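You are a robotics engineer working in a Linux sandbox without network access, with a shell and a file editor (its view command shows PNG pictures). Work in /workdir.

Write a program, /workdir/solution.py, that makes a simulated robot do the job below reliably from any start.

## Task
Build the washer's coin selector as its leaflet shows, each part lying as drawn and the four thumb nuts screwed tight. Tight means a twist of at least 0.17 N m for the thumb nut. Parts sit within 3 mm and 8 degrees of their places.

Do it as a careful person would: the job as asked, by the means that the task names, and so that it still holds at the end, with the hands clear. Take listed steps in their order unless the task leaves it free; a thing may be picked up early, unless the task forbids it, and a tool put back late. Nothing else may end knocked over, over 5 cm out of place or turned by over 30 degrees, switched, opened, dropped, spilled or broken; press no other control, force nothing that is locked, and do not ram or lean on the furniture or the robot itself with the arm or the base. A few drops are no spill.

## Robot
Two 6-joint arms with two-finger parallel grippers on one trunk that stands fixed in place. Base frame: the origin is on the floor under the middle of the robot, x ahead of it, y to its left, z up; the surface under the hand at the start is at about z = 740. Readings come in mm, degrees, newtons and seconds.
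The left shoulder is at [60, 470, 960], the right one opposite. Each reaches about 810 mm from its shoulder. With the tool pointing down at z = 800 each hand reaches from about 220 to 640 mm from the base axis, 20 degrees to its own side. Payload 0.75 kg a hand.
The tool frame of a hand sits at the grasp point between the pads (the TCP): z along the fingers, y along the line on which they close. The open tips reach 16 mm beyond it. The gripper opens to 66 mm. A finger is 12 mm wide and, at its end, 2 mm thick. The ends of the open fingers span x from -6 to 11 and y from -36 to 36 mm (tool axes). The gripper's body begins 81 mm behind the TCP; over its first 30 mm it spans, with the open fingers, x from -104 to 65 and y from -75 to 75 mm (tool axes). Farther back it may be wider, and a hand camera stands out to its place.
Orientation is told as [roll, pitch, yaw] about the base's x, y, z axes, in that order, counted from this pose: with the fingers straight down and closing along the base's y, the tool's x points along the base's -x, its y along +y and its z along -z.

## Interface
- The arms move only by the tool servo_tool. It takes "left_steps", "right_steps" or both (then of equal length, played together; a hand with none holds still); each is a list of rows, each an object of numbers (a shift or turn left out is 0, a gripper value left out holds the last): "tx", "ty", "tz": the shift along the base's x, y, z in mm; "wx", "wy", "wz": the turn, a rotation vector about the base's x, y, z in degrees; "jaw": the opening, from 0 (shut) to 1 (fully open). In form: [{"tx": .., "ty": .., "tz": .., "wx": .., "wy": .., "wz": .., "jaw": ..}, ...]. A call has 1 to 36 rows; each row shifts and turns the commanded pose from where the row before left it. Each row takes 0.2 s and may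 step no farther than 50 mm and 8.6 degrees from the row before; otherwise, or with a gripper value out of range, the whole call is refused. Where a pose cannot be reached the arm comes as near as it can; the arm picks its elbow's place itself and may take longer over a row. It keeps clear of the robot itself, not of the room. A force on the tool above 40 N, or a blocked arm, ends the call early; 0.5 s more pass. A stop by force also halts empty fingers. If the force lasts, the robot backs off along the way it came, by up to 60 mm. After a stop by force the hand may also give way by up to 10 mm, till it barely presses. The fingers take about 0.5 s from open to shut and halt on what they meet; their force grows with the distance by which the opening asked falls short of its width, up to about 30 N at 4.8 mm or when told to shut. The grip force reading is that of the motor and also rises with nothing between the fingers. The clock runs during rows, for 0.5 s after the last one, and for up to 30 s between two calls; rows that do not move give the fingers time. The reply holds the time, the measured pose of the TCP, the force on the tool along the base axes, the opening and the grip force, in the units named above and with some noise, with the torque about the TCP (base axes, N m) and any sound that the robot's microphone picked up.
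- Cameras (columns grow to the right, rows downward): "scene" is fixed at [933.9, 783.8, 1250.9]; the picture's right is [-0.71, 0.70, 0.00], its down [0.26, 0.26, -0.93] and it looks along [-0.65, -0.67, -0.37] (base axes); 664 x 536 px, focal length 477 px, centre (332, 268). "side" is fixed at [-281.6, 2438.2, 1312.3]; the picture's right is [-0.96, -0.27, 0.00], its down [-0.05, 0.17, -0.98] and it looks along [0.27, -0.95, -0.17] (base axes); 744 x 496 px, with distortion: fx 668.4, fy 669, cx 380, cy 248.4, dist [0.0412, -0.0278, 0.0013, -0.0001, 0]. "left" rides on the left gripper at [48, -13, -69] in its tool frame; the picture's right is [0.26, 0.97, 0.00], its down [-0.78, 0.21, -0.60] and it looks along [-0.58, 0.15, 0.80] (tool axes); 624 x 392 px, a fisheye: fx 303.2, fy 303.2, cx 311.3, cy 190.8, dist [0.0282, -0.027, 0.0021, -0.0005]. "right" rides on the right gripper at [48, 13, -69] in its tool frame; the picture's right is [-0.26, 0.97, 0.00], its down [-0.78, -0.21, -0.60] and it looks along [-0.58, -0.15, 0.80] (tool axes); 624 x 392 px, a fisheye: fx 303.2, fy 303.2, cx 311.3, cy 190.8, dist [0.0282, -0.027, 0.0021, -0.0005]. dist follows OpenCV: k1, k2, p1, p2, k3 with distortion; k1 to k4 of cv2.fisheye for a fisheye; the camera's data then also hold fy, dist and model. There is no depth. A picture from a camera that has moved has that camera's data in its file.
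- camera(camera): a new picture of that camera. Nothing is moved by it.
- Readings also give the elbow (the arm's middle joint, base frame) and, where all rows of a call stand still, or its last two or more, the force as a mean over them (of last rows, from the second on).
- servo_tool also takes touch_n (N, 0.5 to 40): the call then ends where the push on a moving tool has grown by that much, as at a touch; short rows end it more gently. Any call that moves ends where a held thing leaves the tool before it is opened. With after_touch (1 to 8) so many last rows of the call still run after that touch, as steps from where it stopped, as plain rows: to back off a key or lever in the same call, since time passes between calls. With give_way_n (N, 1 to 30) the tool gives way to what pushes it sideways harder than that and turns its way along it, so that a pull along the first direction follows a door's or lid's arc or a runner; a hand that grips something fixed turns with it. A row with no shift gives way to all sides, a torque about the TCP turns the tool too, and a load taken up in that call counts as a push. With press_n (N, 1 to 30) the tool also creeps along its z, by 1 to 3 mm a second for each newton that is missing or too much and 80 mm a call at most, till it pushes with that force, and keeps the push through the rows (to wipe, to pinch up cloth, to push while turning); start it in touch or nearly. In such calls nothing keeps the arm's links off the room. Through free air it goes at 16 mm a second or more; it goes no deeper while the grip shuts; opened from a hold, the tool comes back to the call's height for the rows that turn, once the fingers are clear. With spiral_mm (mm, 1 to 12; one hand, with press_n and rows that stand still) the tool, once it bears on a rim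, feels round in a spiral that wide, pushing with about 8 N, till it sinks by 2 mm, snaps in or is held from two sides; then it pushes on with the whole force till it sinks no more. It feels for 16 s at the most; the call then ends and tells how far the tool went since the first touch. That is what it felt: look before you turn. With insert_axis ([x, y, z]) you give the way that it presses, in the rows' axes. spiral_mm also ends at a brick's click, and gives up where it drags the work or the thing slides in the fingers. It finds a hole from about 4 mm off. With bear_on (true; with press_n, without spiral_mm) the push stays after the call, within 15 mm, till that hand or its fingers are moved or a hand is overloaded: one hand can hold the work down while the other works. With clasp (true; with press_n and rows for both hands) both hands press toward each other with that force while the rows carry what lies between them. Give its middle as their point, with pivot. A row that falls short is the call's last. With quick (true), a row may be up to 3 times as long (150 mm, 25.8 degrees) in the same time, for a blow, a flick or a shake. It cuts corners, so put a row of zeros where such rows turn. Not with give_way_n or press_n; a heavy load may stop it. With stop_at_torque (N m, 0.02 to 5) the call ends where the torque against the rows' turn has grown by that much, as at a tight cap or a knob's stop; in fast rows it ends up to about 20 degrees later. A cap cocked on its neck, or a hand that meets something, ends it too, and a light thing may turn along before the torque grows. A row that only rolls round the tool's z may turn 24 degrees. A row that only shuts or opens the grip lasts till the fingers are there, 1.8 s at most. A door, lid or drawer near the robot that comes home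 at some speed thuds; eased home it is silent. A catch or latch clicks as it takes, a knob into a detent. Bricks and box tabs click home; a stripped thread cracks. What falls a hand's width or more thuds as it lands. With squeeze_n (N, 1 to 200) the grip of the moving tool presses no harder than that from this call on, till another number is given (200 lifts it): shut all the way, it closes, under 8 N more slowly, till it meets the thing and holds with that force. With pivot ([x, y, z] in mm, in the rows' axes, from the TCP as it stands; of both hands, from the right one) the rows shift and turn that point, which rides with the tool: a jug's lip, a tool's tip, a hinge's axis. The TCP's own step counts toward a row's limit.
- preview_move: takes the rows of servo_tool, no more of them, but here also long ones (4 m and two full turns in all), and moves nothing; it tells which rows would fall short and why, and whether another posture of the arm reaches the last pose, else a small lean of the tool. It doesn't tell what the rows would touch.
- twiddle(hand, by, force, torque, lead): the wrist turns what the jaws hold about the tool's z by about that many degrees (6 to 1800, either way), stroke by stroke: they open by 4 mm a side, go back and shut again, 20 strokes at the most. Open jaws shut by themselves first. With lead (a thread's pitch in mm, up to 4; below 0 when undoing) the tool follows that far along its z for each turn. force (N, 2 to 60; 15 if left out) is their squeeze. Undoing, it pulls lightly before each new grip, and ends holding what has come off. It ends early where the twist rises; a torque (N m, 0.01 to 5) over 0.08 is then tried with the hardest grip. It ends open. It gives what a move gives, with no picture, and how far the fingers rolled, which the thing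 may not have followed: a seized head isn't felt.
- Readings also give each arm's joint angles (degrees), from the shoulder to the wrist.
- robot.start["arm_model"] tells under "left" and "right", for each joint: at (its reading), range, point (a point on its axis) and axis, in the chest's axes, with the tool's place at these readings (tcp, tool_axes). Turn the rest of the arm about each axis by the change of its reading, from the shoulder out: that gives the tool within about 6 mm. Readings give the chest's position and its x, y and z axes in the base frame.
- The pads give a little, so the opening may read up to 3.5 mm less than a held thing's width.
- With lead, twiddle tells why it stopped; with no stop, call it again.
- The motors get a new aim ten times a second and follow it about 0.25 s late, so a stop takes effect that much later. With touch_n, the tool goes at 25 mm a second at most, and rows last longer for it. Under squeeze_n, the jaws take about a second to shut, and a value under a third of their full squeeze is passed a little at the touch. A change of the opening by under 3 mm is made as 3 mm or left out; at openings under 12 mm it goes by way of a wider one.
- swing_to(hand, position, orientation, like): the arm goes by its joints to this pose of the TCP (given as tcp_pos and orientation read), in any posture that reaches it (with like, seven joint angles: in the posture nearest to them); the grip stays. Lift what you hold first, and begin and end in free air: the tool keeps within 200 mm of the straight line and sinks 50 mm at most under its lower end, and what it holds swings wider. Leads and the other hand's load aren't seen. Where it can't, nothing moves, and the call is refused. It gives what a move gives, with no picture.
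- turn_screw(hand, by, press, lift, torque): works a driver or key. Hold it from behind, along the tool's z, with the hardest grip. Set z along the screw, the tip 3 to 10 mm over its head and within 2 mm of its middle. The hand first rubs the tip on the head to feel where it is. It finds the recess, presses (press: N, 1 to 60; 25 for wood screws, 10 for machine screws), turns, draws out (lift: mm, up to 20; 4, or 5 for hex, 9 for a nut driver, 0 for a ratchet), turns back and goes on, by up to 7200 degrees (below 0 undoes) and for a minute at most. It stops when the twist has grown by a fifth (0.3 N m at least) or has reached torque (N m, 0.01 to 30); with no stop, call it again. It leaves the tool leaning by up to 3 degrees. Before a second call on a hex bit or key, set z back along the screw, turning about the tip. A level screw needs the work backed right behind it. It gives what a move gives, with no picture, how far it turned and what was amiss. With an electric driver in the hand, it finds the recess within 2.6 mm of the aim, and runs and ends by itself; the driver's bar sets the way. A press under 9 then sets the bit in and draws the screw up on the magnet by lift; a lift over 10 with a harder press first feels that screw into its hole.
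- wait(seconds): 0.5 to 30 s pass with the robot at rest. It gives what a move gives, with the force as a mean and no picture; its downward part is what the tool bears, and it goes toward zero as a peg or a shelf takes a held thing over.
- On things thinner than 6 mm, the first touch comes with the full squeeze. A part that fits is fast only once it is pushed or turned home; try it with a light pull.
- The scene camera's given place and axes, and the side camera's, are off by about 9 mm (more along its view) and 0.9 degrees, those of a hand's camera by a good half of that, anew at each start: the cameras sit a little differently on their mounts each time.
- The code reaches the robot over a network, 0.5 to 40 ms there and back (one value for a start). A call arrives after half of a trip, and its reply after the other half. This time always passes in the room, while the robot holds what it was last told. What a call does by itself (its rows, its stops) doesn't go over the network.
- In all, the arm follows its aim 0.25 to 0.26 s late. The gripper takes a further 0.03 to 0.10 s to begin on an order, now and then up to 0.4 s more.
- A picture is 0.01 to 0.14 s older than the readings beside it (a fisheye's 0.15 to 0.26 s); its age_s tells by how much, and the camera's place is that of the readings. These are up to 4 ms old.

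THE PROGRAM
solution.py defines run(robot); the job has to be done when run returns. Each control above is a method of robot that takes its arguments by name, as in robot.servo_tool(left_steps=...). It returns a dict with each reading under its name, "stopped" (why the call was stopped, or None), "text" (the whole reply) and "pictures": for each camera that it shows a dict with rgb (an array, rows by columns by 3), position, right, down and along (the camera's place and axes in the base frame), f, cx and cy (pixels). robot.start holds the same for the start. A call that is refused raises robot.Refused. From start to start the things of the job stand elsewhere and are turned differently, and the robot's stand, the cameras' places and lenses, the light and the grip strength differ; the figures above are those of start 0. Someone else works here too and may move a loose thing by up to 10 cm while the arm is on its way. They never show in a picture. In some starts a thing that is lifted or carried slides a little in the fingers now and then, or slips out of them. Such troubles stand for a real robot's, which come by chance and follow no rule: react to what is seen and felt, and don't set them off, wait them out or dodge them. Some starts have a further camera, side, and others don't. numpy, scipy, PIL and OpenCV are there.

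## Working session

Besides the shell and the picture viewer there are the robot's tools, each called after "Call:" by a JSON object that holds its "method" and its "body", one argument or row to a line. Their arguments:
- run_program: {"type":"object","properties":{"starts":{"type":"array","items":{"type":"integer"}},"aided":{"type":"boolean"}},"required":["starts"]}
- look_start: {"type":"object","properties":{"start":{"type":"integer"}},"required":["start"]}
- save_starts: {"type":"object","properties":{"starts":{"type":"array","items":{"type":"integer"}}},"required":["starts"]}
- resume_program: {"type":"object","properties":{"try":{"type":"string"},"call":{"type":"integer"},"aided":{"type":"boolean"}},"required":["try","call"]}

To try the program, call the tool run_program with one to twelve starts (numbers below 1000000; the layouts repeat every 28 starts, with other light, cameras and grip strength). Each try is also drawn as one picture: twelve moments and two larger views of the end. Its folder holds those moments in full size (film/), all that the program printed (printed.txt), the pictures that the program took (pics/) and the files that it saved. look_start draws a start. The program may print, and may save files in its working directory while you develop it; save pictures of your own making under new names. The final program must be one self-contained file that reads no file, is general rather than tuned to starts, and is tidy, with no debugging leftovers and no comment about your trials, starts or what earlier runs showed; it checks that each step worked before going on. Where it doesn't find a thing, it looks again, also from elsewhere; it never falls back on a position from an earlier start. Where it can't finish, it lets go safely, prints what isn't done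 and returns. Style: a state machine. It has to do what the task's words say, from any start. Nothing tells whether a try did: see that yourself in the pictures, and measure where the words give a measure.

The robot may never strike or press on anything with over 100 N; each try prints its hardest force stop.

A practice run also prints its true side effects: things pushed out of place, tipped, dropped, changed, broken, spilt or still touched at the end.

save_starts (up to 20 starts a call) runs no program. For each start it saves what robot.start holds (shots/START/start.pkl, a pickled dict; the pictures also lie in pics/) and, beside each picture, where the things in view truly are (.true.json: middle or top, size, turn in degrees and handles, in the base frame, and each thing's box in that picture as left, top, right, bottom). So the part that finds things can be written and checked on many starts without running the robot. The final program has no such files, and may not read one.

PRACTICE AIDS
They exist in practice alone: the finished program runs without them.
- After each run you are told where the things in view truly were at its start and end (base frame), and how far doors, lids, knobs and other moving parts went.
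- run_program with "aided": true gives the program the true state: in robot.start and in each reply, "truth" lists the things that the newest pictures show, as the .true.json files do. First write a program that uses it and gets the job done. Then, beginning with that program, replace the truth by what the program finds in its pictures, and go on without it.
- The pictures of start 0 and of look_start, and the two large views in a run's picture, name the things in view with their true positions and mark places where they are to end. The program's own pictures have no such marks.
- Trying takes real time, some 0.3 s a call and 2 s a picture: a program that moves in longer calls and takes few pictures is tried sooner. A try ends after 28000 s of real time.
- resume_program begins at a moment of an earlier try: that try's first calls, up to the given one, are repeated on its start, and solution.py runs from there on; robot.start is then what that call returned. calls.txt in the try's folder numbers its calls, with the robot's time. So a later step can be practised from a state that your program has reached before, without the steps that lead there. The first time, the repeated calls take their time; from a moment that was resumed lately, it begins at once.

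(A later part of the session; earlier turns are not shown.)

Call:
{"method": "run_program", "body": {
  "starts": [2,12,14,17,24,18,20,23]
}}

```text
start 2: the program ran to its end; ended at 2192 s after 1269 calls; force stops 0; side effects: none; picture: runs/034_start2/film.png
truly, at the start (base frame, mm): long coin ramp middle [341.0, 4.0, 758.0], turned 4.0 degrees; short coin ramp middle [407.0, -255.0, 758.0], turned 27.0 degrees; parting wedge middle [640.0, -127.0, 746.0], turned -92.0 degrees; brake magnet middle [382.0, 122.0, 758.0], turned 68.0 degrees; gauge roller middle [572.0, -319.0, 758.0], turned 10.0 degrees; bounce anvil middle [604.0, -325.0, 758.0], turned 7.0 degrees; coin cradle middle [486.0, -136.0, 758.0], turned 71.0 degrees; return lever middle [316.0, -248.0, 758.0], turned 77.0 degrees; counting switch middle [382.0, -61.0, 758.0], turned 99.0 degrees; selector cover middle [540.0, 325.0, 776.0], turned -90.0 degrees; cover spacer middle [642.0, 302.0, 748.0], turned -126.0 degrees; cover spacer middle [356.0, 165.0, 759.0], turned 114.0 degrees; cover spacer middle [318.0, 357.0, 759.0], turned -116.0 degrees; cover spacer middle [374.0, 384.0, 759.0], turned 149.0 degrees; thumb nut middle [417.0, 178.0, 757.0], turned -68.0 degrees; thumb nut middle [361.0, 84.0, 757.0], turned -88.0 degrees
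truly, at the end (base frame, mm): long coin ramp middle [510.0, 84.0, 768.0], turned -104.0 degrees; short coin ramp middle [470.0, 13.0, 768.0], turned 108.0 degrees; parting wedge middle [435.0, 51.0, 768.0], turned 89.0 degrees; brake magnet middle [535.0, 45.0, 768.0], turned -165.0 degrees; gauge roller middle [512.0, 17.0, 768.0], turned 109.0 degrees; bounce anvil middle [493.0, -31.0, 768.0], turned 90.0 degrees; coin cradle middle [468.0, 74.0, 768.0], turned -90.0 degrees; return lever middle [474.0, 138.0, 768.0], turned -90.0 degrees; counting switch middle [437.0, 5.0, 768.0], turned -90.0 degrees; selector cover middle [482.0, 50.0, 788.0], turned -90.0 degrees; cover spacer middle [428.0, -32.0, 769.0], turned -158.0 degrees; cover spacer middle [535.0, 133.0, 769.0], turned -128.0 degrees; cover spacer middle [428.0, 134.0, 769.0], turned -115.0 degrees; cover spacer middle [535.0, -33.0, 769.0], turned -153.0 degrees; thumb nut middle [535.0, 134.0, 787.0], turned 146.0 degrees; thumb nut middle [534.0, -32.0, 787.0], turned -112.0 degrees
The coin selector is built.
MB 304 calls 1269 real 3689 cpu 86

start 12: the program ran to its end; ended at 2373 s after 1374 calls; force stops 0; side effects: none; picture: runs/034_start12/film.png
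truly, at the start (base frame, mm): long coin ramp middle [622.0, 174.0, 756.0], turned 43.0 degrees; short coin ramp middle [505.0, -251.0, 758.0], turned -113.0 degrees; parting wedge middle [631.0, 36.0, 752.0], turned 116.0 degrees; brake magnet middle [566.0, -152.0, 758.0], turned -62.0 degrees; gauge roller middle [322.0, -260.0, 758.0], turned -148.0 degrees; bounce anvil middle [360.0, -302.0, 758.0], turned -44.0 degrees; coin cradle middle [299.0, -21.0, 758.0], turned 90.0 degrees; return lever middle [424.0, -242.0, 758.0], turned 23.0 degrees; counting switch middle [311.0, 33.0, 758.0], turned -131.0 degrees; selector cover middle [540.0, 325.0, 776.0], turned -90.0 degrees; cover spacer middle [329.0, -81.0, 759.0], turned -78.0 degrees; cover spacer middle [444.0, 242.0, 759.0], turned 52.0 degrees; cover spacer middle [375.0, 329.0, 759.0], turned 123.0 degrees; cover spacer middle [450.0, 384.0, 759.0], turned -49.0 degrees; thumb nut middle [384.0, 291.0, 757.0], turned 93.0 degrees; thumb nut middle [346.0, -41.0, 757.0], turned 16.0 degrees
truly, at the end (base frame, mm): long coin ramp middle [511.0, 84.0, 768.0], turned -104.0 degrees; short coin ramp middle [471.0, 12.0, 768.0], turned -72.0 degrees; parting wedge middle [436.0, 50.0, 768.0], turned -91.0 degrees; brake magnet middle [536.0, 44.0, 768.0], turned -80.0 degrees; gauge roller middle [513.0, 16.0, 768.0], turned 16.0 degrees; bounce anvil middle [495.0, -32.0, 768.0], turned 90.0 degrees; coin cradle middle [470.0, 74.0, 768.0], turned -90.0 degrees; return lever middle [476.0, 138.0, 768.0], turned -91.0 degrees; counting switch middle [439.0, 4.0, 768.0], turned -91.0 degrees; selector cover middle [483.0, 50.0, 788.0], turned -90.0 degrees; cover spacer middle [536.0, -33.0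, 769.0], turned -104.0 degrees; cover spacer middle [536.0, 133.0, 769.0], turned 52.0 degrees; cover spacer middle [430.0, 133.0, 769.0], turned -132.0 degrees; cover spacer middle [430.0, -33.0, 769.0], turned -136.0 degrees; thumb nut middle [537.0, 133.0, 787.0], turned -15.0 degrees; thumb nut middle [430.0, -33.0, 787.0], turned 67.0 degrees
The coin selector is built.
MB 305 calls 1374 real 3988 cpu 101

start 14: the program ran to its end; ended at 2323 s after 1282 calls; force stops 0; side effects: none; picture: runs/034_start14/film.png
truly, at the start (base frame, mm): long coin ramp middle [411.0, -285.0, 758.0], turned -150.0 degrees; short coin ramp middle [357.0, -414.0, 758.0], turned 114.0 degrees; parting wedge middle [302.0, -274.0, 758.0], turned -164.0 degrees; brake magnet middle [614.0, -274.0, 758.0], turned 75.0 degrees; gauge roller middle [472.0, -385.0, 758.0], turned -12.0 degrees; bounce anvil middle [533.0, -378.0, 758.0], turned -41.0 degrees; coin cradle middle [605.0, -227.0, 758.0], turned -57.0 degrees; return lever middle [633.0, -431.0, 749.0], turned 90.0 degrees; counting switch middle [558.0, -282.0, 758.0], turned 67.0 degrees; selector cover middle [540.0, 225.0, 776.0], turned -90.0 degrees; cover spacer middle [382.0, -20.0, 759.0], turned -114.0 degrees; cover spacer middle [338.0, -5.0, 759.0], turned -31.0 degrees; cover spacer middle [444.0, 257.0, 759.0], turned -55.0 degrees; cover spacer middle [390.0, 408.0, 746.0], turned -177.0 degrees; thumb nut middle [349.0, 194.0, 757.0], turned -15.0 degrees; thumb nut middle [291.0, 89.0, 757.0], turned 101.0 degrees
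truly, at the end (base frame, mm): long coin ramp middle [509.0, -15.0, 768.0], turned 76.0 degrees; short coin ramp middle [468.0, -87.0, 768.0], turned -72.0 degrees; parting wedge middle [433.0, -49.0, 768.0], turned -90.0 degrees; brake magnet middle [534.0, -55.0, 768.0], turned 1.0 degrees; gauge roller middle [510.0, -83.0, 768.0], turned 1.0 degrees; bounce anvil middle [492.0, -131.0, 768.0], turned -91.0 degrees; coin cradle middle [467.0, -26.0, 768.0], turned -90.0 degrees; return lever middle [473.0, 39.0, 768.0], turned -90.0 degrees; counting switch middle [436.0, -95.0, 768.0], turned -91.0 degrees; selector cover middle [480.0, -50.0, 788.0], turned -90.0 degrees; cover spacer middle [533.0, -132.0, 769.0], turned 7.0 degrees; cover spacer middle [427.0, -131.0, 769.0], turned 56.0 degrees; cover spacer middle [428.0, 35.0, 769.0], turned -119.0 degrees; cover spacer middle [534.0, 34.0, 769.0], turned 137.0 degrees; thumb nut middle [534.0, 34.0, 787.0], turned -97.0 degrees; thumb nut middle [533.0, -132.0, 787.0], turned 149.0 degrees
The coin selector is built.
MB 304 calls 1282 real 3878 cpu 153

start 17: the program ran to its end; ended at 2391 s after 1379 calls; force stops 1, the hardest at 40 N; side effects: none; picture: runs/034_start17/film.png
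truly, at the start (base frame, mm): long coin ramp middle [385.0, -156.0, 758.0], turned 28.0 degrees; short coin ramp middle [328.0, -242.0, 758.0], turned -171.0 degrees; parting wedge middle [327.0, 114.0, 758.0], turned 114.0 degrees; brake magnet middle [633.0, 28.0, 747.0], turned 89.0 degrees; gauge roller middle [490.0, -346.0, 758.0], turned 91.0 degrees; bounce anvil middle [414.0, -261.0, 758.0], turned 151.0 degrees; coin cradle middle [344.0, 4.0, 758.0], turned 163.0 degrees; return lever middle [353.0, -299.0, 758.0], turned -179.0 degrees; counting switch middle [642.0, -169.0, 749.0], turned -91.0 degrees; selector cover middle [540.0, 325.0, 776.0], turned -90.0 degrees; cover spacer middle [286.0, 141.0, 759.0], turned 141.0 degrees; cover spacer middle [326.0, 65.0, 759.0], turned 178.0 degrees; cover spacer middle [387.0, 328.0, 759.0], turned 64.0 degrees; cover spacer middle [426.0, 513.0, 746.0], turned 1.0 degrees; thumb nut middle [348.0, -98.0, 757.0], turned -15.0 degrees; thumb nut middle [372.0, 163.0, 757.0], turned -52.0 degrees
truly, at the end (base frame, mm): long coin ramp middle [512.0, 82.0, 768.0], turned -105.0 degrees; short coin ramp middle [471.0, 11.0, 768.0], turned 107.0 degrees; parting wedge middle [436.0, 50.0, 768.0], turned -91.0 degrees; brake magnet middle [536.0, 42.0, 768.0], turned 41.0 degrees; gauge roller middle [512.0, 14.0, 768.0], turned 33.0 degrees; bounce anvil middle [494.0, -33.0, 768.0], turned -91.0 degrees; coin cradle middle [470.0, 73.0, 768.0], turned -91.0 degrees; return lever middle [476.0, 136.0, 768.0], turned -91.0 degrees; counting switch middle [438.0, 3.0, 768.0], turned -91.0 degrees; selector cover middle [483.0, 49.0, 788.0], turned -91.0 degrees; cover spacer middle [432.0, 133.0, 769.0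], turned -41.0 degrees; cover spacer middle [429.0, -33.0, 769.0], turned 122.0 degrees; cover spacer middle [538.0, 132.0, 769.0], turned -24.0 degrees; cover spacer middle [535.0, -35.0, 769.0], turned 45.0 degrees; thumb nut middle [535.0, -35.0, 787.0], turned -134.0 degrees; thumb nut middle [538.0, 131.0, 787.0], turned -144.0 degrees
The coin selector is built.
MB 301 calls 1378 real 4053 cpu 118

start 24: the program ran to its end; ended at 2520 s after 1452 calls; force stops 0; side effects: none; picture: runs/034_start24/film.png
truly, at the start (base frame, mm): long coin ramp middle [353.0, -90.0, 758.0], turned -47.0 degrees; short coin ramp middle [602.0, -453.0, 758.0], turned 175.0 degrees; parting wedge middle [389.0, -306.0, 758.0], turned 102.0 degrees; brake magnet middle [640.0, -177.0, 747.0], turned -90.0 degrees; gauge roller middle [611.0, -418.0, 758.0], turned -88.0 degrees; bounce anvil middle [504.0, -498.0, 758.0], turned 15.0 degrees; coin cradle middle [305.0, -285.0, 758.0], turned 47.0 degrees; return lever middle [388.0, -421.0, 758.0], turned -125.0 degrees; counting switch middle [665.0, -236.0, 747.0], turned -179.0 degrees; selector cover middle [540.0, 225.0, 776.0], turned -90.0 degrees; cover spacer middle [445.0, 163.0, 759.0], turned 8.0 degrees; cover spacer middle [412.0, 77.0, 759.0], turned -40.0 degrees; cover spacer middle [396.0, 235.0, 759.0], turned 5.0 degrees; cover spacer middle [406.0, 366.0, 759.0], turned -80.0 degrees; thumb nut middle [580.0, 18.0, 757.0], turned -100.0 degrees; thumb nut middle [317.0, 39.0, 757.0], turned 100.0 degrees
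truly, at the end (base frame, mm): long coin ramp middle [510.0, -15.0, 768.0], turned 76.0 degrees; short coin ramp middle [471.0, -87.0, 768.0], turned -71.0 degrees; parting wedge middle [435.0, -49.0, 768.0], turned -90.0 degrees; brake magnet middle [535.0, -54.0, 768.0], turned -75.0 degrees; gauge roller middle [513.0, -82.0, 768.0], turned 20.0 degrees; bounce anvil middle [495.0, -130.0, 768.0], turned 90.0 degrees; coin cradle middle [469.0, -26.0, 768.0], turned -89.0 degrees; return lever middle [474.0, 39.0, 768.0], turned -89.0 degrees; counting switch middle [438.0, -95.0, 768.0], turned -90.0 degrees; selector cover middle [482.0, -48.0, 788.0], turned -90.0 degrees; cover spacer middle [430.0, 35.0, 769.0], turned -71.0 degrees; cover spacer middle [536.0, -131.0, 769.0], turned -130.0 degrees; cover spacer middle [535.0, 35.0, 769.0], turned -113.0 degrees; cover spacer middle [430.0, -132.0, 769.0], turned -44.0 degrees; thumb nut middle [430.0, -132.0, 787.0], turned 133.0 degrees; thumb nut middle [536.0, -131.0, 787.0], turned 37.0 degrees
The coin selector is built.
MB 304 calls 1452 real 4154 cpu 121

start 18: the program ran to its end; ended at 2609 s after 1568 calls; force stops 0; side effects: none; picture: runs/034_start18/film.png
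truly, at the start (base frame, mm): long coin ramp middle [614.0, -92.0, 758.0], turned -177.0 degrees; short coin ramp middle [594.0, -380.0, 758.0], turned 133.0 degrees; parting wedge middle [633.0, 40.0, 758.0], turned -130.0 degrees; brake magnet middle [410.0, -29.0, 758.0], turned 46.0 degrees; gauge roller middle [580.0, -243.0, 758.0], turned -36.0 degrees; bounce anvil middle [640.0, -296.0, 758.0], turned -96.0 degrees; coin cradle middle [479.0, -153.0, 758.0], turned 82.0 degrees; return lever middle [372.0, -248.0, 758.0], turned 149.0 degrees; counting switch middle [434.0, 43.0, 758.0], turned 123.0 degrees; selector cover middle [590.0, 325.0, 776.0], turned -90.0 degrees; cover spacer middle [457.0, -69.0, 759.0], turned 61.0 degrees; cover spacer middle [380.0, 38.0, 759.0], turned 102.0 degrees; cover spacer middle [357.0, 325.0, 759.0], turned -22.0 degrees; cover spacer middle [467.0, 482.0, 759.0], turned -12.0 degrees; thumb nut middle [421.0, 270.0, 757.0], turned 171.0 degrees; thumb nut middle [436.0, 95.0, 757.0], turned -130.0 degrees
truly, at the end (base frame, mm): long coin ramp middle [560.0, 83.0, 768.0], turned 76.0 degrees; short coin ramp middle [521.0, 11.0, 768.0], turned 109.0 degrees; parting wedge middle [485.0, 49.0, 768.0], turned -90.0 degrees; brake magnet middle [585.0, 44.0, 768.0], turned -14.0 degrees; gauge roller middle [563.0, 15.0, 768.0], turned 55.0 degrees; bounce anvil middle [545.0, -33.0, 768.0], turned -91.0 degrees; coin cradle middle [519.0, 72.0, 768.0], turned -89.0 degrees; return lever middle [524.0, 136.0, 768.0], turned -90.0 degrees; counting switch middle [488.0, 3.0, 768.0], turned -90.0 degrees; selector cover middle [533.0, 49.0, 788.0], turned -89.0 degrees; cover spacer middle [586.0, -34.0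, 769.0], turned 158.0 degrees; cover spacer middle [480.0, -34.0, 769.0], turned 71.0 degrees; cover spacer middle [585.0, 132.0, 769.0], turned -175.0 degrees; thumb nut middle [586.0, -34.0, 787.0], turned 77.0 degrees; thumb nut middle [480.0, -34.0, 787.0], turned 155.0 degrees; thumb nut middle [585.0, 132.0, 787.0], turned 65.0 degrees
The coin selector is built.
MB 302 calls 1568 real 4430 cpu 93

start 20: the program ran to its end; ended at 2313 s after 1329 calls; force stops 0; side effects: none; picture: runs/034_start20/film.png
truly, at the start (base frame, mm): long coin ramp middle [601.0, -234.0, 758.0], turned 39.0 degrees; short coin ramp middle [585.0, -496.0, 758.0], turned 3.0 degrees; parting wedge middle [316.0, -349.0, 758.0], turned -107.0 degrees; brake magnet middle [304.0, -191.0, 758.0], turned -28.0 degrees; gauge roller middle [444.0, -489.0, 758.0], turned -64.0 degrees; bounce anvil middle [595.0, -452.0, 758.0], turned -96.0 degrees; coin cradle middle [312.0, -42.0, 758.0], turned -22.0 degrees; return lever middle [351.0, -412.0, 758.0], turned -159.0 degrees; counting switch middle [382.0, -341.0, 758.0], turned 162.0 degrees; selector cover middle [540.0, 175.0, 776.0], turned -90.0 degrees; cover spacer middle [374.0, -71.0, 759.0], turned 29.0 degrees; cover spacer middle [385.0, -133.0, 759.0], turned 57.0 degrees; cover spacer middle [287.0, 288.0, 759.0], turned -12.0 degrees; cover spacer middle [404.0, 261.0, 759.0], turned -31.0 degrees; thumb nut middle [644.0, 78.0, 746.0], turned 97.0 degrees; thumb nut middle [639.0, -89.0, 746.0], turned -92.0 degrees
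truly, at the end (base frame, mm): long coin ramp middle [509.0, -68.0, 768.0], turned -103.0 degrees; short coin ramp middle [470.0, -141.0, 768.0], turned -71.0 degrees; parting wedge middle [434.0, -103.0, 768.0], turned -89.0 degrees; brake magnet middle [534.0, -107.0, 768.0], turned 56.0 degrees; gauge roller middle [512.0, -135.0, 768.0], turned 70.0 degrees; bounce anvil middle [495.0, -183.0, 768.0], turned -89.0 degrees; coin cradle middle [467.0, -79.0, 768.0], turned -89.0 degrees; return lever middle [472.0, -15.0, 768.0], turned -89.0 degrees; counting switch middle [437.0, -149.0, 768.0], turned -89.0 degrees; selector cover middle [481.0, -102.0, 788.0], turned 92.0 degrees; cover spacer middle [429.0, -186.0, 769.0], turned 117.0 degrees; cover spacer middle [536.0, -184.0, 769.0], turned 130.0 degrees; cover spacer middle [533.0, -18.0, 769.0], turned -135.0 degrees; cover spacer middle [427.0, -19.0, 769.0], turned -101.0 degrees; thumb nut middle [427.0, -20.0, 787.0], turned 30.0 degrees; thumb nut middle [430.0, -186.0, 787.0], turned 29.0 degrees
The coin selector is built.
MB 302 calls 1329 real 3724 cpu 90

start 23: the program ran to its end; ended at 2260 s after 1299 calls; force stops 0; side effects: none; picture: runs/034_start23/film.png
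truly, at the start (base frame, mm): long coin ramp middle [351.0, -216.0, 758.0], turned 148.0 degrees; short coin ramp middle [390.0, -358.0, 758.0], turned -62.0 degrees; parting wedge middle [581.0, -43.0, 747.0], turned 37.0 degrees; brake magnet middle [610.0, 77.0, 747.0], turned 99.0 degrees; gauge roller middle [370.0, -413.0, 758.0], turned -2.0 degrees; bounce anvil middle [417.0, -304.0, 758.0], turned -49.0 degrees; coin cradle middle [550.0, -111.0, 758.0], turned -176.0 degrees; return lever middle [435.0, -443.0, 758.0], turned -49.0 degrees; counting switch middle [445.0, -198.0, 758.0], turned -136.0 degrees; selector cover middle [490.0, 275.0, 776.0], turned -90.0 degrees; cover spacer middle [299.0, 159.0, 759.0], turned 2.0 degrees; cover spacer middle [300.0, 68.0, 759.0], turned 17.0 degrees; cover spacer middle [370.0, 290.0, 759.0], turned -90.0 degrees; cover spacer middle [297.0, 359.0, 759.0], turned 12.0 degrees; thumb nut middle [293.0, -66.0, 757.0], turned -68.0 degrees; thumb nut middle [273.0, 245.0, 757.0], turned -117.0 degrees
truly, at the end (base frame, mm): long coin ramp middle [464.0, 32.0, 768.0], turned 76.0 degrees; short coin ramp middle [423.0, -39.0, 768.0], turned 108.0 degrees; parting wedge middle [388.0, 0.0, 768.0], turned -90.0 degrees; brake magnet middle [489.0, -7.0, 768.0], turned 68.0 degrees; gauge roller middle [465.0, -35.0, 768.0], turned -62.0 degrees; bounce anvil middle [447.0, -83.0, 768.0], turned 89.0 degrees; coin cradle middle [422.0, 22.0, 768.0], turned -90.0 degrees; return lever middle [429.0, 86.0, 768.0], turned -93.0 degrees; counting switch middle [391.0, -46.0, 768.0], turned -90.0 degrees; selector cover middle [436.0, -1.0, 788.0], turned 90.0 degrees; cover spacer middle [383.0, 83.0,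 769.0], turned 62.0 degrees; cover spacer middle [488.0, -85.0, 769.0], turned -42.0 degrees; cover spacer middle [382.0, -84.0, 769.0], turned 13.0 degrees; cover spacer middle [489.0, 82.0, 769.0], turned 54.0 degrees; thumb nut middle [488.0, -84.0, 787.0], turned -48.0 degrees; thumb nut middle [382.0, -83.0, 787.0], turned -16.0 degrees
The coin selector is built.
MB 302 calls 1299 real 3788 cpu 131
```

```bash
cd /workdir && python3 dg.py 034_ | cut -c1-2600
```

```text
034_start12 (1372) SURVEY |71 roller R25/25 P1(xy1.0,t0) P2(xy0.7,t1) p5(xy0.4,t0) p11(xy0.2,t1) C.85 |129 shortr R20/20 C.93 |161 longra L>25/27 SLID SET_DOW |181 longra L10/10 C.92 |213 anvil R20/20 seen0.09 SEARCH |222 anvil R20/20 C.89 |258 magnet R>9/10 SET_DOW |277 magnet L20/20 C.74 |317 wedge L>44/38 SET_DOW |339 wedge L0/0 P1(xy0.6,t2) C.87 |377 switch L10/10 C.82 |412 lever R>10/10 SET_DOW |432 lever L0/0 C.78 |465 cradle L1/0 C.79 |494 spacer L0/0 C.76 |526 spacer L4/5 C.69 |561 spacer L15/15 s0.5 C.73 |599 spacer R20/20 C.60 INSPECT |648 cover L10/10 C.63 |687 nut L>8/3 SET_DOW |706 nut L0/0 C.74 [742! stroke left 288 0.05] TURN_NUx8 TQ [815! nip -0.07 friction 0.07 max 0.31] [823! nip -0.07 friction 0.07 max 0.35] |825 nut R5/5 C.70 [866! stroke right 288 0.04] TURN_NUx8 TQ [944! nip -0.05 friction 0.01 max 0.26] [952! nip -0.05 friction 0.01 max 0.32] |954 nut L4/5 C.82 [993! stroke left 176 11.99] TURN_NUx13 TQ [1115! nip -0.01 friction 0.03 max 0.26] [1126! nip -0.01 friction 0.03 max 0.29] |1128 nut R25/25 C.71 [1161! stroke right 96 29.98] TURN_NUx24 TQ [1352! nip -0.20 friction -0.07 max 0.37] [1360! nip -0.20 friction -0.07 max 0.40] INSPECT FINISH 

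034_start14 (1280) SURVEY SEARCHx4 |89 roller R4/5 C.81 |115 shortr R0/0 C.89 |147 longra R20/20 C.87 |185 anvil R0/0 C.88 |228 magnet R15/16 C.65 |261 wedge R0/0 C.85 |287 switch R0/0 C.71 |316 lever R>25/42 SET_DOW |335 lever L10/10 C.72 |373 cradle R10/10 SET_DOW |393 cradle R10/10 C.83 |422 spacer R0/0 C.70 |455 spacer L0/0 C.71 |494 spacer R5/5 C.65 |524 spacer L>35/39 [540! give up hold] |542 spacer L>45/33 SET_DOW |567 spacer L20/20 C.70 INSPECT |617 cover L35/35 C.64 |653 nut L0/0 C.80 [691! stroke left 288 0.06] TURN_NUx8 TQ [769! nip -0.04 friction 0.02 max 0.30] [785! nip -0.04 friction 0.02 max 0.30] |787 nut R10/10 C.67 [817! stroke right 288 0.04] TURN_NUx8 TQ [902! nip -0.04 friction 0.03 max 0.32] [919! nip -0.04 friction 0.03 max 0.40] |921 nut L20/20 C.61 [958! stroke left 112 35.01] TURN_NUx20 TQ [1125! nip 0.02 friction -0.06 max 0.40] [1134! nip 0.02 friction -0.06 max 0.40] |1136 nut L35/35 C.68 [1174! stroke right 288 0.05] TURN_NUx8 TQ [1253! nip -0.05 friction 0.07 max 0.36] [1267! nip -0.05 friction 0.07 max 0.29] INSPECT Icove.66(z-0.4,xy1.3,a0) FINISH 

034_start17 (1376) SURVEY SEARCH [75! aside magnet [624.02  25.38 746.14] 13.65] [83 swing_to stopped (left hand): the force on the tool passed its limit at ] HINDERE [86! aside magnet [625.27  25.61 746.51] 15.49] SET_DOW |105 roller R25/25 C.84 |144 shortr R15/15 C.90 |183 longra R35/35 C.85(z0.1,xy0.2,a4) |221 anvil R15/15 C.77 |256 magnet L15/15 C.64 |295 wedge L0/0 C.84 |330 switch R>22/9 SET_DOW |353 switch R>13/56 SET_DOW |373 switch R5/5 C.69 |402 lever R>10/10 SET_DOW |422 lever L0/0 C.76 |462 cradle L0/0 C.83 |500 spacer L3/1 C.66 |532 spacer L0/0 s0.5 C.72 |571 spacer L>40/34 SET_DOW |591 spacer R5/5 C.68 |631 spacer R20/20 P3(xy0.7,t1) P3(xy0.5,t0) p9(xy1.0,t1) s0.4 p35(xy0.7,t2) C.55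 INSPECT Ianvi.80(z-1.6,xy0.4,a1) |688 cover L5/5 P2(xy0.5,t1) P2(xy1.4,t1) p8(xy1.0,t1) p22(xy0.5,t0) C.55 |741 nut L5/4 C.79 [770! stroke left 288 0.31] TURN_NUx8 TQ [845! nip -0.03 friction 0.04 max 0.33] [854! nip -0.03 friction 0.04 max 0.29] |856 nut L5/5 C.78 [896! stroke left 288 0.31] TURN_NUx8 TQ [982! nip -0.02 friction 0.04 max 0.32] [990! nip -0.02 friction 0.04 max 0.38] |992 nut L15/15 p6(xy0.4,t1) p10(xy1.1,t2) C.66 [1045! stroke right 288 0.39] TURN_NUx8 TQ [1131! nip -0.03 friction 0.04 max 0.34] [1139! nip -0.03 friction 0.04 max 0.36] |1141 nut R20/20 C.64(z5.6,xy1.9,a2) [1179! stroke right 112 34.73] TURN_NUx7 [1228! doubt nut 4.14] C.54(z7.1,xy2.4,a3) [1233! stroke right 112 34.72] TURN_NUx14 TQ [1353! nip 0.00 friction -0.06 max 0.44] [1364! nip 0.00 friction -0.06 max 0.40] INSPECT FINISH 

034_start18 (1566) SURVEY |71 roller R35/35 C.77 |109 shortr R30/30 C.95 |143 longra R>30/18 SET_DOW |162 longra L40/40 C.94 |201 anvil R30/30 C.85 |234 magnet L30/30 P1(xy0.1,t1) C.71 |266 wedge L40/40 C.88 |298 switch L25/25 C.83 |339 lever R>0/0 SET_DOW |361 lever L5/5 C.76 |400 cradle R>0/0 SET_DOW |420 cradle L10/10 C.79 |461 spacer L0/0 C.74 |496 spacer L15/15 SLID C.71 |534 spacer R10/10 C.66 |564 spacer R30/31 P2(xy0.2,t1) SLID C.57 INSPECT |608 cover L20/20 C.68 |644 nut L0/0 C.84 [670! stroke left 288 0.37] TURN_NUx8 TQ [759! nip -0.12 friction 0.03 max 0.29] [773! nip -0.12 friction 0.03 max 0.29] |775 nut L15/15 C.76(z4.4,xy0.7,a2) [807! stroke left 128 29.64] TURN_NUx19 [956! nip -0.74 friction -0.00 max 0.30] [974! nip -0.74 friction -0.00 max 0.27] |976 nut L25/25 SLID s0.5x2 C.69 [1015! stroke right 144 23.95] TURN_NUx16 [1137 swing_to stopped (right hand): the held thing left the tool; the command] TURN_NU [1149 servo_tool stopped in row 18 (right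 hand): the held thing left the tool;] [1150 swing_to stopped (right hand): the held thing left the tool; the command] [1166! nip -0.77 friction 0.01 max 0.32] [1190! nip -0.77 friction 0.01 max 0.26] |1192 nut L44/45 SLID s0.5x3 C.69 [1231! stroke right 64 34.69] TURN_NUx37 [1543! nip -0.56 friction -0.11 max 0.31] [1554! nip -0.56 friction -0.11 max 0.37] INSPECT FINISH 

034_start2 (1267) SURVEY |71 roller R24/25 C.78 |100 shortr R15/15 C.94 |132 longra L15/15 C.93 |172 anvil R15/14 C.88 |211 magnet L19/20 SLID p4(xy0.3,t10)x2 C.76 |250 wedge R>28/52 SLID SET_DOW [273 servo_tool right hand out of reach, approached as far as the arm can: ro] |273 wedge L0/0 |276 wedge L0/0 P1(xy0.5,t2) C.90 |313 switch R10/10 near0.31 C.72 |346 lever R>0/0 SET_DOW |365 lever L0/0 P3(xy0.5,t0) C.79 |403 cradle R>1/0 SET_DOW |423 cradle L0/0 C.82 |461 spacer L0/0 C.79 |487 spacer L5/5 C.73 |519 spacer L15/15 C.75 |554 spacer L34/35 C.65 INSPECT |598 cover L10/10 C.61 |631 nut L0/0 C.73 [663! stroke left 288 0.24] TURN_NUx8 TQ [742! nip -0.05 friction 0.01 max 0.36] [756! nip -0.05 friction 0.01 max 0.39] |758 nut L5/5 C.68 [787! stroke left 168 11.80] TURN_NUx14 TQ [912! nip -0.08 friction 0.01 max 0.35] [921! nip -0.08 friction 0.01 max 0.33] |923 nut L15/15 C.79 [961! stroke right 288 0.26] TURN_NUx8 TQ [1036! nip -0.01 friction 0.03 max 0.31] [1052! nip -0.01 friction 0.03 max 0.39] |1054 nut R20/20 C.84 [1086! stroke right 112 34.99] TURN_NUx20 TQ [1244! nip -0.04 friction -0.07 max 0.38] [1255! nip -0.04 friction -0.07 max 0.33] INSPECT FINISH 

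034_start20 (1327) SURVEY |71 roller R0/0 C.81 |101 shortr R5/5 C.93 |130 longra R10/10 near0.13 [136! give up hold] |138 longra R5/5 seen0.22 SEARCH |146 longra R10/10 [159 servo_tool stopped in row 5 (right hand): the held thing left the tool; ] SLIPPED [159! slipped] SEARCH |167 longra R>15/52 SET_DOW |187 longra R10/10 |190 longra R>15/52 SET_DOW |210 longra R10/10 C.89 |243 anvil R5/5 C.85 |278 magnet R4/5 C.69 |317 wedge R1/0 C.85 |346 switch R0/0 C.82 |376 lever R11/10 C.82 |412 cradle R0/0 C.86 |441 spacer R0/0 C.76 |467 spacer R0/0 C.71 |505 spacer L10/10 SLID C.65 |535 spacer L29/30 near0.23 [544! give up hold] |546 spacer L30/30 seen0.11 SEARCH |554 spacer L>45/32 SET_DOW |574 spacer R20/20 C.63 INSPECT |617 cover L>0/0 SET_DOW |637 cover R0/0 C.67 |668 nut L30/30 C.80 [704! stroke right 96 34.98] TURN_NUx24 TQ [886! nip -0.15 friction -0.09 max 0.32] [894! nip -0.15 friction -0.09 max 0.36] |896 nut R33/35 C.64 [925! stroke right 288 0.06] TURN_NUx8 TQ [1018! nip -0.01 friction 0.01 max 0.10] TURN_NU TQ [1042! nip 0.11 friction 0.01 max 0.38] [1057! nip 0.11 friction 0.01 max 0.28] |1059 nut R35/35 C.79 [1091! stroke right 288 0.14] TURN_NUx8 TQ [1168! nip -0.05 friction 0.07 max 0.29] [1184! nip -0.05 friction 0.07 max 0.37] |1186 nut L35/35 C.80 [1216! stroke right 288 0.10] TURN_NUx8 TQ [1306! nip -0.04 friction 0.04 max 0.34] [1314! nip -0.04 friction 0.04 max 0.39] INSPECT FINISH 

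034_start23 (1297) SURVEY |71 roller R4/5 C.86 |109 shortr R0/0 C.92 |145 longra R20/20 C.85 |174 anvil R0/0 C.85 |213 magnet L30/30 P2(xy0.4,t1) C.70 |248 wedge R27/25 |251 wedge R>41/28 [267! give up hold] |269 wedge R>29/15 SET_DOW |289 wedge L0/0 C.83 |328 switch R0/0 C.85 |367 lever R>10/12 |369 lever R30/30 C.79 |407 cradle R15/15 C.81 |446 spacer L1/0 C.74 |482 spacer L5/5 C.71 |514 spacer R5/5 C.69 |548 spacer L20/20 p8(xy0.7,t0) s0.5 p38(xy1.5,t5) C.73 INSPECT |598 cover L10/10 SLID C.60 |637 nut L0/0 C.81 [672! stroke left 288 0.31] TURN_NUx8 TQ [756! nip -0.07 friction 0.03 max 0.37] [764! nip -0.07 friction 0.03 max 0.32] |766 nut R0/0 C.79 [799! stroke right 288 0.32] TURN_NUx8 TQ [894! nip -0.06 friction 0.04 max 0.36] [906! nip -0.06 friction 0.04 max 0.33] |908 nut L5/5 C.80 [938! stroke left 288 0.33] TURN_NUx8 TQ [1036! nip -0.06 friction 0.04 max 0.26] [1053! nip -0.06 friction 0.04 max 0.29] |1055 nut L20/20 [1068 servo_tool stopped in row 7 (left hand): the held thing left the tool; t] SLIPPED [1068! slipped] SEARCH |1076 nut L20/20 SLID C.68(z-0.3,xy0.4,a180) C.69(z-0.6,xy0.2,a179) C.68(z-0.5,xy0.2,a179) [1118! not home] |1118 nut R>38/39 seen0.47 s0.4 SET_DOW |1138 nut R>35/43 seen0.26 SEARCH |1146 nut R>7/12 |1148 nut R0/0 C.72 [1184! stroke right 288 0.34] TURN_NUx8 TQ [1270! nip -0.08 friction 0.06 max 0.29] [1284! nip -0.08 friction 0.06 max 0.34] INSPECT FINISH 

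034_start24 (1450) SURVEY SEARCHx4 [87! aside nut [580.33  19.11 757.48] 5.64] SET_DOW |109 roller R10/10 C.84 |137 shortr R10/10 C.90 |169 longra R20/20 C.87 |200 anvil R45/45 seen0.38 SEARCHx5 |266 anvil R>25/8 |268 anvil R>6/9 SET_DOW |288 anvil R0/0 C.78 |324 magnet R20/20 C.68 |359 wedge R1/0 C.81 |394 switch R20/20 C.86 |420 lever R30/30 C.77 |458 cradle R10/10 C.84 |491 spacer L0/0 C.74 |532 spacer L19/20 P1(xy1.0,t3) p12(xy1.5,t8) C.75 |566 spacer R20/20 C.71 |605 spacer L>0/0 SET_DOW |625 spacer R0/0 C.73 INSPECT |672 cover L35/35 C.52 |711 nut R0/0 [726 servo_tool stopped in row 7 (right hand): the held thing left the tool; ] SLIPPED [726! slipped] SEARCH |734 nut R0/0 C.83 [772! stroke right 288 0.30] TURN_NUx8 TQ [865! nip -0.11 friction 0.07 max 0.25] [889! nip -0.11 friction 0.07 max 0.26] |891 nut L0/0 C.82 [931! stroke left 288 0.30] TURN_NUx8 TQ [1009! nip -0.05 friction 0.01 max 0.34] [1022! nip -0.05 friction 0.01 max 0.31] |1024 nut R5/5 C.63(z4.8,xy1.2,a2) [1063! stroke right 168 12.24] TURN_NUx13 TQ [1184! nip -0.05 friction 0.03 max 0.31] [1197! nip -0.05 friction 0.03 max 0.28] |1199 nut L20/20 P4(xy0.5,t0) C.84 [1228! stroke left 112 34.66] TURN_NUx21 [1427! nip -0.51 friction -0.09 max 0.31] [1439! nip -0.51 friction -0.09 max 0.30] INSPECT FINISH 
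```

View /workdir/runs/034_start2/film.png

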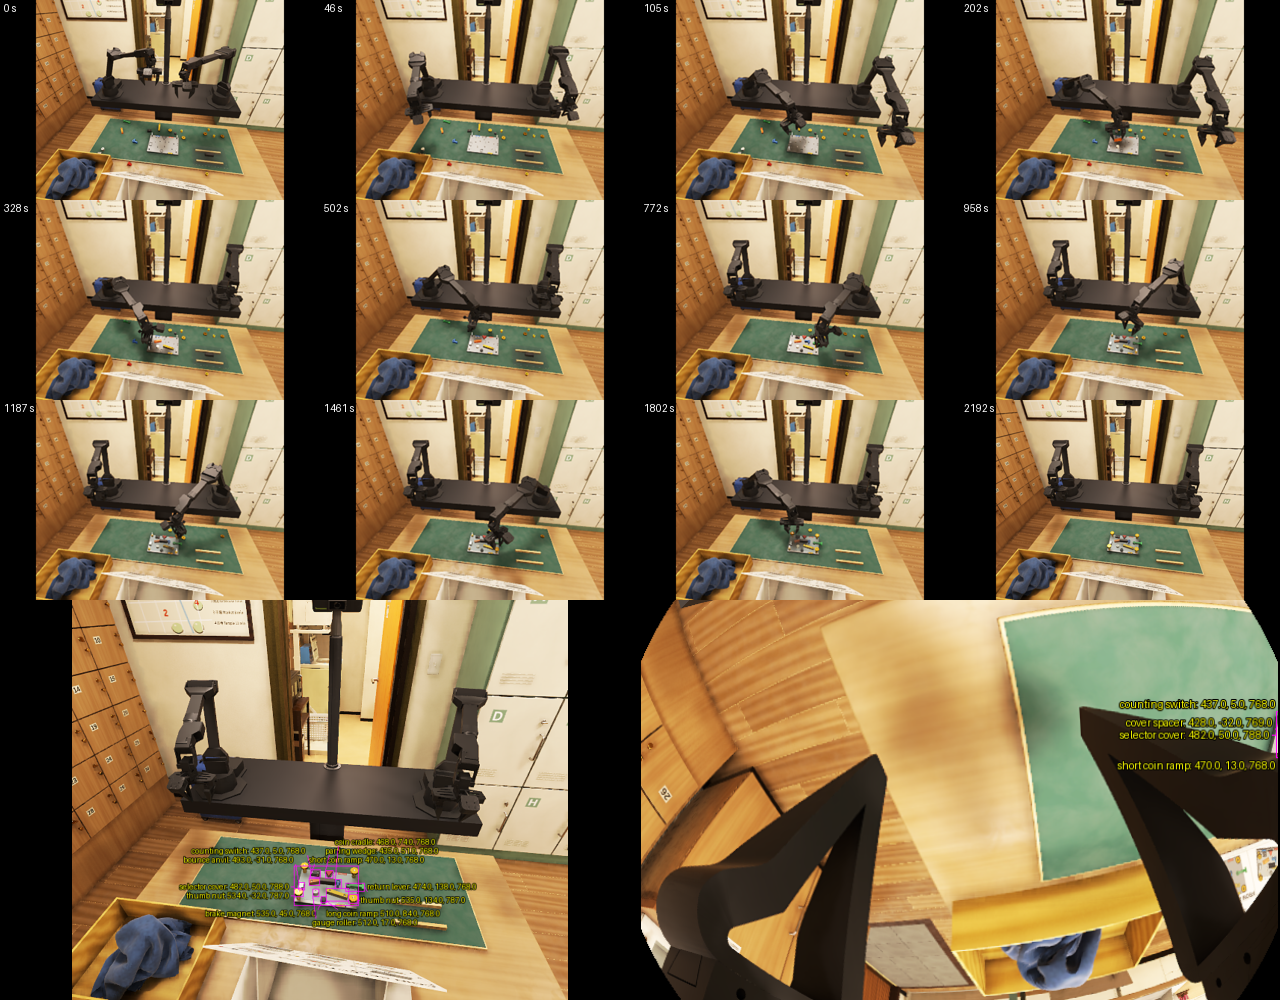

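```bash
cd /workdir && awk -F'[][]' '$2>=925 && $2<=976' runs/034_start18/notes.txt | cut -c1-220; echo ......; awk -F'[][]' '$2>=1115 && $2<=1192' runs/034_start18/notes.txt | cut -c1-260
```

```text
[925] == turn_nut nut left
[929]   down [ 0.51  0.86  0.1  -0.47 -0.28  0.46] trim [-0.08 -0.11 -0.02  0.17  0.04  0.04]
[929]   nut 0.65 [-2.25  1.1   0.13] height 0.32
[930]   nutgrip 24.10 20.00 [0.56 0.8  0.05 0.37 0.6  0.31]
[931]   turned -0.03 twist -0.04 open 24.10 [-13.8, 6.0, 2.9]
[932] == turn_nut nut left
[936]   down [ 0.74  1.07  0.11 -0.58 -0.41 -1.83] trim [-0.03 -0.25  0.05  0.13  0.02  0.17]
[936]   nut 0.63 [-2.02  1.44  0.11] height -0.03
[937]   nutgrip 24.10 20.20 [ 0.88  1.12  0.18 -0.81 -0.62 -1.75]
[938]   turned -0.38 twist 0.10 open 23.00 [-18.0, 8.9, 4.0]
[939] == turn_nut nut left
[943]   down [ 0.69  1.1  -0.19  0.42 -0.23  1.1 ] trim [-0.04 -0.19  0.05  0.15  0.04  0.04]
[943]   nut 0.65 [-1.92  1.31  0.17] height -0.38
[944]   nutgrip 24.10 20.00 [ 0.86  1.11 -0.13  0.09 -0.09  0.93]
[945]   turned -0.74 twist 0.10 open 23.00 [-16.2, 7.1, 4.0]
[946] == nip_up nut left
[950]   down [ 0.66  1.3  -0.1   0.72  1.67 -0.34] trim [-0.17 -0.07 -0.2   0.25  0.22 -0.1 ]
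[950]   nut 0.63 [-1.37  1.9  -0.21] height -0.74
[951]   nutgrip 24.10 20.50 [ 0.86  1.11 -0.12  0.13  0.24 -0.16]
[956] ! nip -0.74 friction -0.00 max 0.30
[956]   twists [0.09 0.17 0.07 0.3  0.26] 23.80
[957] == nip_up nut left
[961]   down [ 0.68  1.17 -0.04  0.44 -0.14  0.11] trim [-0.19 -0.07 -0.18  0.27  0.28 -0.13]
[961]   nut 0.65 [-2.77  1.24  0.01] height -0.74
[964]   down [ 1.07  1.39  0.14 -0.96 -0.95 -0.05] trim [-0.08 -0.16 -0.03  0.18  0.11  0.02]
[964]   nut 0.66 [-2.1   1.92  0.04] height -0.74
[967]   down [ 1.24  1.71  0.1   0.15  0.75 -0.82] trim [-0.1  -0.38  0.31  0.17 -0.16 -0.08]
[967]   nut 0.63 [-1.76  2.08 -0.13] height -0.74
[968]   nutgrip 24.10 19.80 [ 1.29  1.74  0.12 -0.29 -0.12 -0.83]
[974] ! nip -0.74 friction -0.00 max 0.27
[974]   twists [0.07 0.21 0.09 0.23 0.27 0.26] 23.80
[976] == choose nut left
[976]   plan nut left cost 2.55 seat leans 24.78 24.78 width 25 [433.56  95.49 756.78]
[976] == approach nut left
......
[1115]   turned 0.82 twist 0.03 open 24.10 [-9.4, -16.1, 1.6]
[1116] == turn_nut nut right
[1120]   down [-0.57  0.34  0.09  0.08  0.07  0.36] trim [-0.19  0.24 -0.5   0.31  0.32  0.05]
[1120]   nut 0.70 [-3.04  0.76 -0.04] height 0.82
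[1121]   nutgrip 23.80 20.00 [-0.21  0.59 -0.16  0.78  0.32 -0.46]
[1122]   turned 0.42 twist -0.02 open 23.80 [-9.5, -14.8, 0.6]
[1123] == turn_nut nut right
[1127]   down [-0.43  0.79 -0.24  0.3  -0.61 -0.57] trim [-0.1   0.19 -0.49  0.16  0.29  0.  ]
[1127]   nut 0.65 [-3.03  0.63  0.09] height 0.42
[1128]   nutgrip 23.80 19.70 [-0.34  0.83 -0.24  1.06 -0.17 -1.07]
[1129]   turned 0.02 twist 0.07 open 23.80 [-7.9, -14.1, 1.0]
[1130] == turn_nut nut right
[1134]   down [-0.56  0.4  -0.11 -0.14 -0.37 -0.02] trim [-0.11  0.42 -0.9   0.19  0.58  0.05]
[1134]   nut 0.66 [-3.26  0.43  0.1 ] height 0.02
[1135]   nutgrip 24.10 19.70 [-0.57  0.62  0.11  1.01  0.11 -1.77]
[1136]   turned -0.38 twist 0.03 open 0.00 [-13.5, -15.9, 1.3]
[1137]    >> swing_to stopped (right hand): the held thing left the tool; the commanded pose is now the measured one
[1140] == turn_nut nut right
[1144]   down [-0.64  0.82  0.07 -0.63 -0.26 -2.01] trim [-0.09  0.33 -0.9   0.1   0.62  0.15]
[1144]   nut 0.67 [-1.45  0.02  0.13] height -0.38
[1147]   down [-0.53  0.4   0.25 -0.04 -0.41  0.95] trim [-0.09  0.29 -0.71  0.17  0.38  0.2 ]
[1147]   nut 0.67 [-1.48 -0.38  0.12] height -0.38
[1148]   nutgrip 23.80 20.40 [-0.4   0.5   0.13  0.82  0.63  0.15]
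[1149]    >> servo_tool stopped in row 18 (right hand): the held thing left the tool; the commanded pose is now the measured one
[1149]   turned -0.77 twist 0.05 open 0.00 [1.1, 2.2, 0.6]
[1150]    >> swing_to stopped (right hand): the held thing left the tool; the commanded pose is now the measured one
[1153] == nip_up nut right
[1157]   down [-0.45  0.7  -0.18 -0.23 -0.02 -1.52] trim [-0.07  0.2  -0.72  0.07  0.43  0.14]
[1157]   nut 0.71 [ 0.55 -0.82  0.12] height -0.77
[1160]   down [-0.2   0.28  0.13 -0.72 -0.04 -1.87] trim [-0.08  0.17 -0.9   0.01  0.56  0.28]
[1160]   nut 0.66 [ 0.53 -1.05  0.03] height -0.77
[1161]   nutgrip 23.80 19.90 [-0.19  0.31  0.11 -0.08  0.43 -2.15]
[1166] ! nip -0.77 friction 0.01 max 0.32
[1166]   twists [0.05 0.24 0.24 0.29 0.32] 23.80
[1167] == nip_up nut right
[1171]   down [-0.31  0.08  0.18  0.42  0.44  2.31] trim [-0.11  0.15 -0.56  0.12  0.3   0.23]
[1171]   nut 0.68 [ 0.31 -1.14 -0.07] height -0.77
[1172]   nutgrip 23.80 19.90 [-0.27  0.47  0.09  0.53  0.39  1.45]
[1190] ! nip -0.77 friction 0.01 max 0.26
[1190]   twists [0.01 0.12 0.24 0.24 0.26 0.17 0.19 0.14 0.15 0.09 0.06 0.08 0.09 0.03 0.1  0.17 0.24 0.19] 23.80
[1192] == choose nut right
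[1192]   plan nut left cost 8.57 seat leans 44.19 44.77 width 25 [418.82 268.75 757.33]
[1192] == approach nut right
```

```bash
cd /workdir && cat vk.py q.py | head -60; awk -F'[][]' '$2>=1490 && $2<=1570' runs/034_start18/notes.txt | grep -v down | cut -c1-220
```

```text
"""vk.py run:from-to:tag ... crops of kept pictures"""
from dev import *
ims=[];R={}
for a in sys.argv[1:]:
    d,rng,tag=a.split(':');lo,_,hi=rng.partition('-');r=R.setdefault(d,None) or Run('runs/'+d);R[d]=r
    for k in r.keeps:
        if int(lo)<=k[2]<=int(hi or lo) and k[1] in tag.split(','):
            p=r.picture(k);it=r.items(k);S,T=it[0];c=T[:3,3];ims.append(overlay(p,it,crop=(p.project(c),(min(S.reach,100)+8)*303/np.linalg.norm(c-p.eye)),size=300,text=f'{k[2]} {k[1]}',r=.8))
sheet(ims,min(5,len(ims)));print(len(ims))
from dev import *
r=Run('runs/'+sys.argv[1]); a,b=int(sys.argv[2]),int(sys.argv[3])
for n in range(a,b+1):
    if n not in r.calls: continue
    name,_,k,q=r.calls[n]
    if name=='camera': print(n,'camera'); continue
    s='left' if 'left_steps' in k or k.get('hand')=='left' else 'right'
    rows=k.get(s+'_steps'); o={a:b for a,b in k.items() if not a.endswith('_steps') and a not in('like','position','orientation','hand')}
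    tot={a:round(sum(x.get(a,0) for x in rows),1) for a in ('tx','ty','tz','wx','wy','wz')} if rows else ''
    print(n,name,len(rows) if rows else '',[v for v in tot.values()] if tot else '',o,'->',q[s+'_tcp_pos'],q[s+'_joint angles'],q[s+'_force'],q[s+'_grip_width'],q['time_s'],q['stopped'] or '')
[1490]   nut 0.65 [-1.44 -0.17 -0.25] height 0.32
[1491]   nutgrip 23.80 20.40 [-0.66  1.08 -0.05  0.56 -0.1   0.59]
[1492]   turned 0.14 twist -0.14 open 23.80 [-14.0, -15.6, 2.8]
[1493] == turn_nut nut right
[1497]   nut 0.67 [-2.9  -1.88 -0.69] height 0.14
[1500]   nut 0.68 [-2.43 -1.11 -0.23] height 0.14
[1501]   nutgrip 23.80 20.10 [-1.19  1.64 -0.24  0.67 -0.72 -1.05]
[1502]   turned -0.03 twist -0.07 open 23.80 [-14.4, -15.4, 3.1]
[1503] == turn_nut nut right
[1507]   nut 0.68 [-2.04 -0.58 -0.02] height -0.03
[1510]   nut 0.64 [-1.75 -0.31 -0.38] height -0.03
[1511]   nutgrip 23.80 19.70 [-1.13  1.26  0.02  0.88  0.37  1.3 ]
[1512]   turned -0.21 twist -0.10 open 23.80 [-13.5, -16.4, 4.5]
[1513] == turn_nut nut right
[1517]   nut 0.32 [-1.87  2.54  0.2 ] height -0.21
[1520]   nut 0.68 [-2.87 -1.87 -0.79] height -0.21
[1523]   nut 0.65 [-1.94 -0.3  -0.47] height -0.21
[1524]   nutgrip 23.80 20.20 [ 0.23 -0.03 -0.21  0.07 -0.49  1.15]
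[1525]   turned -0.39 twist 0.09 open 23.40 [-13.8, -15.6, 3.8]
[1526] == turn_nut nut right
[1530]   nut 0.71 [-2.46 -0.89 -0.24] height -0.39
[1531]   nutgrip 23.40 20.60 [ 0.67 -0.27 -0.06  1.16  1.14  0.96]
[1532]   turned -0.56 twist -0.10 open 23.80 [-13.9, -15.4, 4.5]
[1533] == nip_up nut right
[1537]   nut 0.71 [-2.26 -1.12 -0.2 ] height -0.56
[1538]   nutgrip 23.80 19.50 [ 0.39 -0.17  0.13  0.57  0.74  0.05]
[1543] ! nip -0.56 friction -0.11 max 0.31
[1543]   twists [0.16 0.09 0.17 0.28 0.31] 23.80
[1544] == nip_up nut right
[1548]   nut 0.65 [-2.36 -0.59 -0.3 ] height -0.56
[1549]   nutgrip 23.80 19.80 [ 0.44 -0.01  0.06  0.27 -1.27 -1.55]
[1554] ! nip -0.56 friction -0.11 max 0.37
[1554]   twists [0.09 0.1  0.15 0.26 0.37] 23.80
[1556] == choose nut right
[1556] == inspect nut right
[1559]   sight 0.59 335 [ 0.08 -0.04  0.19 -2.36 -1.1   0.15]
[1561]   sight 0.74 255 [ 0.15  0.02  0.29 -2.37 -1.56 -0.05]
[1564]   sight 0.66 197 [ 0.02  0.12  0.26 -2.26 -0.75  0.09]
[1566]   sight 0.56 374 [-0.1   0.05  0.08 -2.04 -1.04 -0.24]
[1566]   INSPECT nut 0.58 [ 0.39  2.15  0.26 -0.31 -0.12 -0.37]
[1566]   INSPECT nut 0.79 [ 0.99  0.42  0.61 -0.15  0.22 -0.47]
[1566]   INSPECT nut 0.77 [ 0.41 -0.47 -0.31  0.12 -0.03 -0.44]
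[1566]   INSPECT nut 0.79 [ 0.4  -0.76 -0.25  0.07 -0.08 -0.12]
[1566]   INSPECT cover 0.68 [ 0.23 -0.03  0.41  0.49 -0.18 -0.42]
[1566] == choose nut right
[1566] == finish nut right
```

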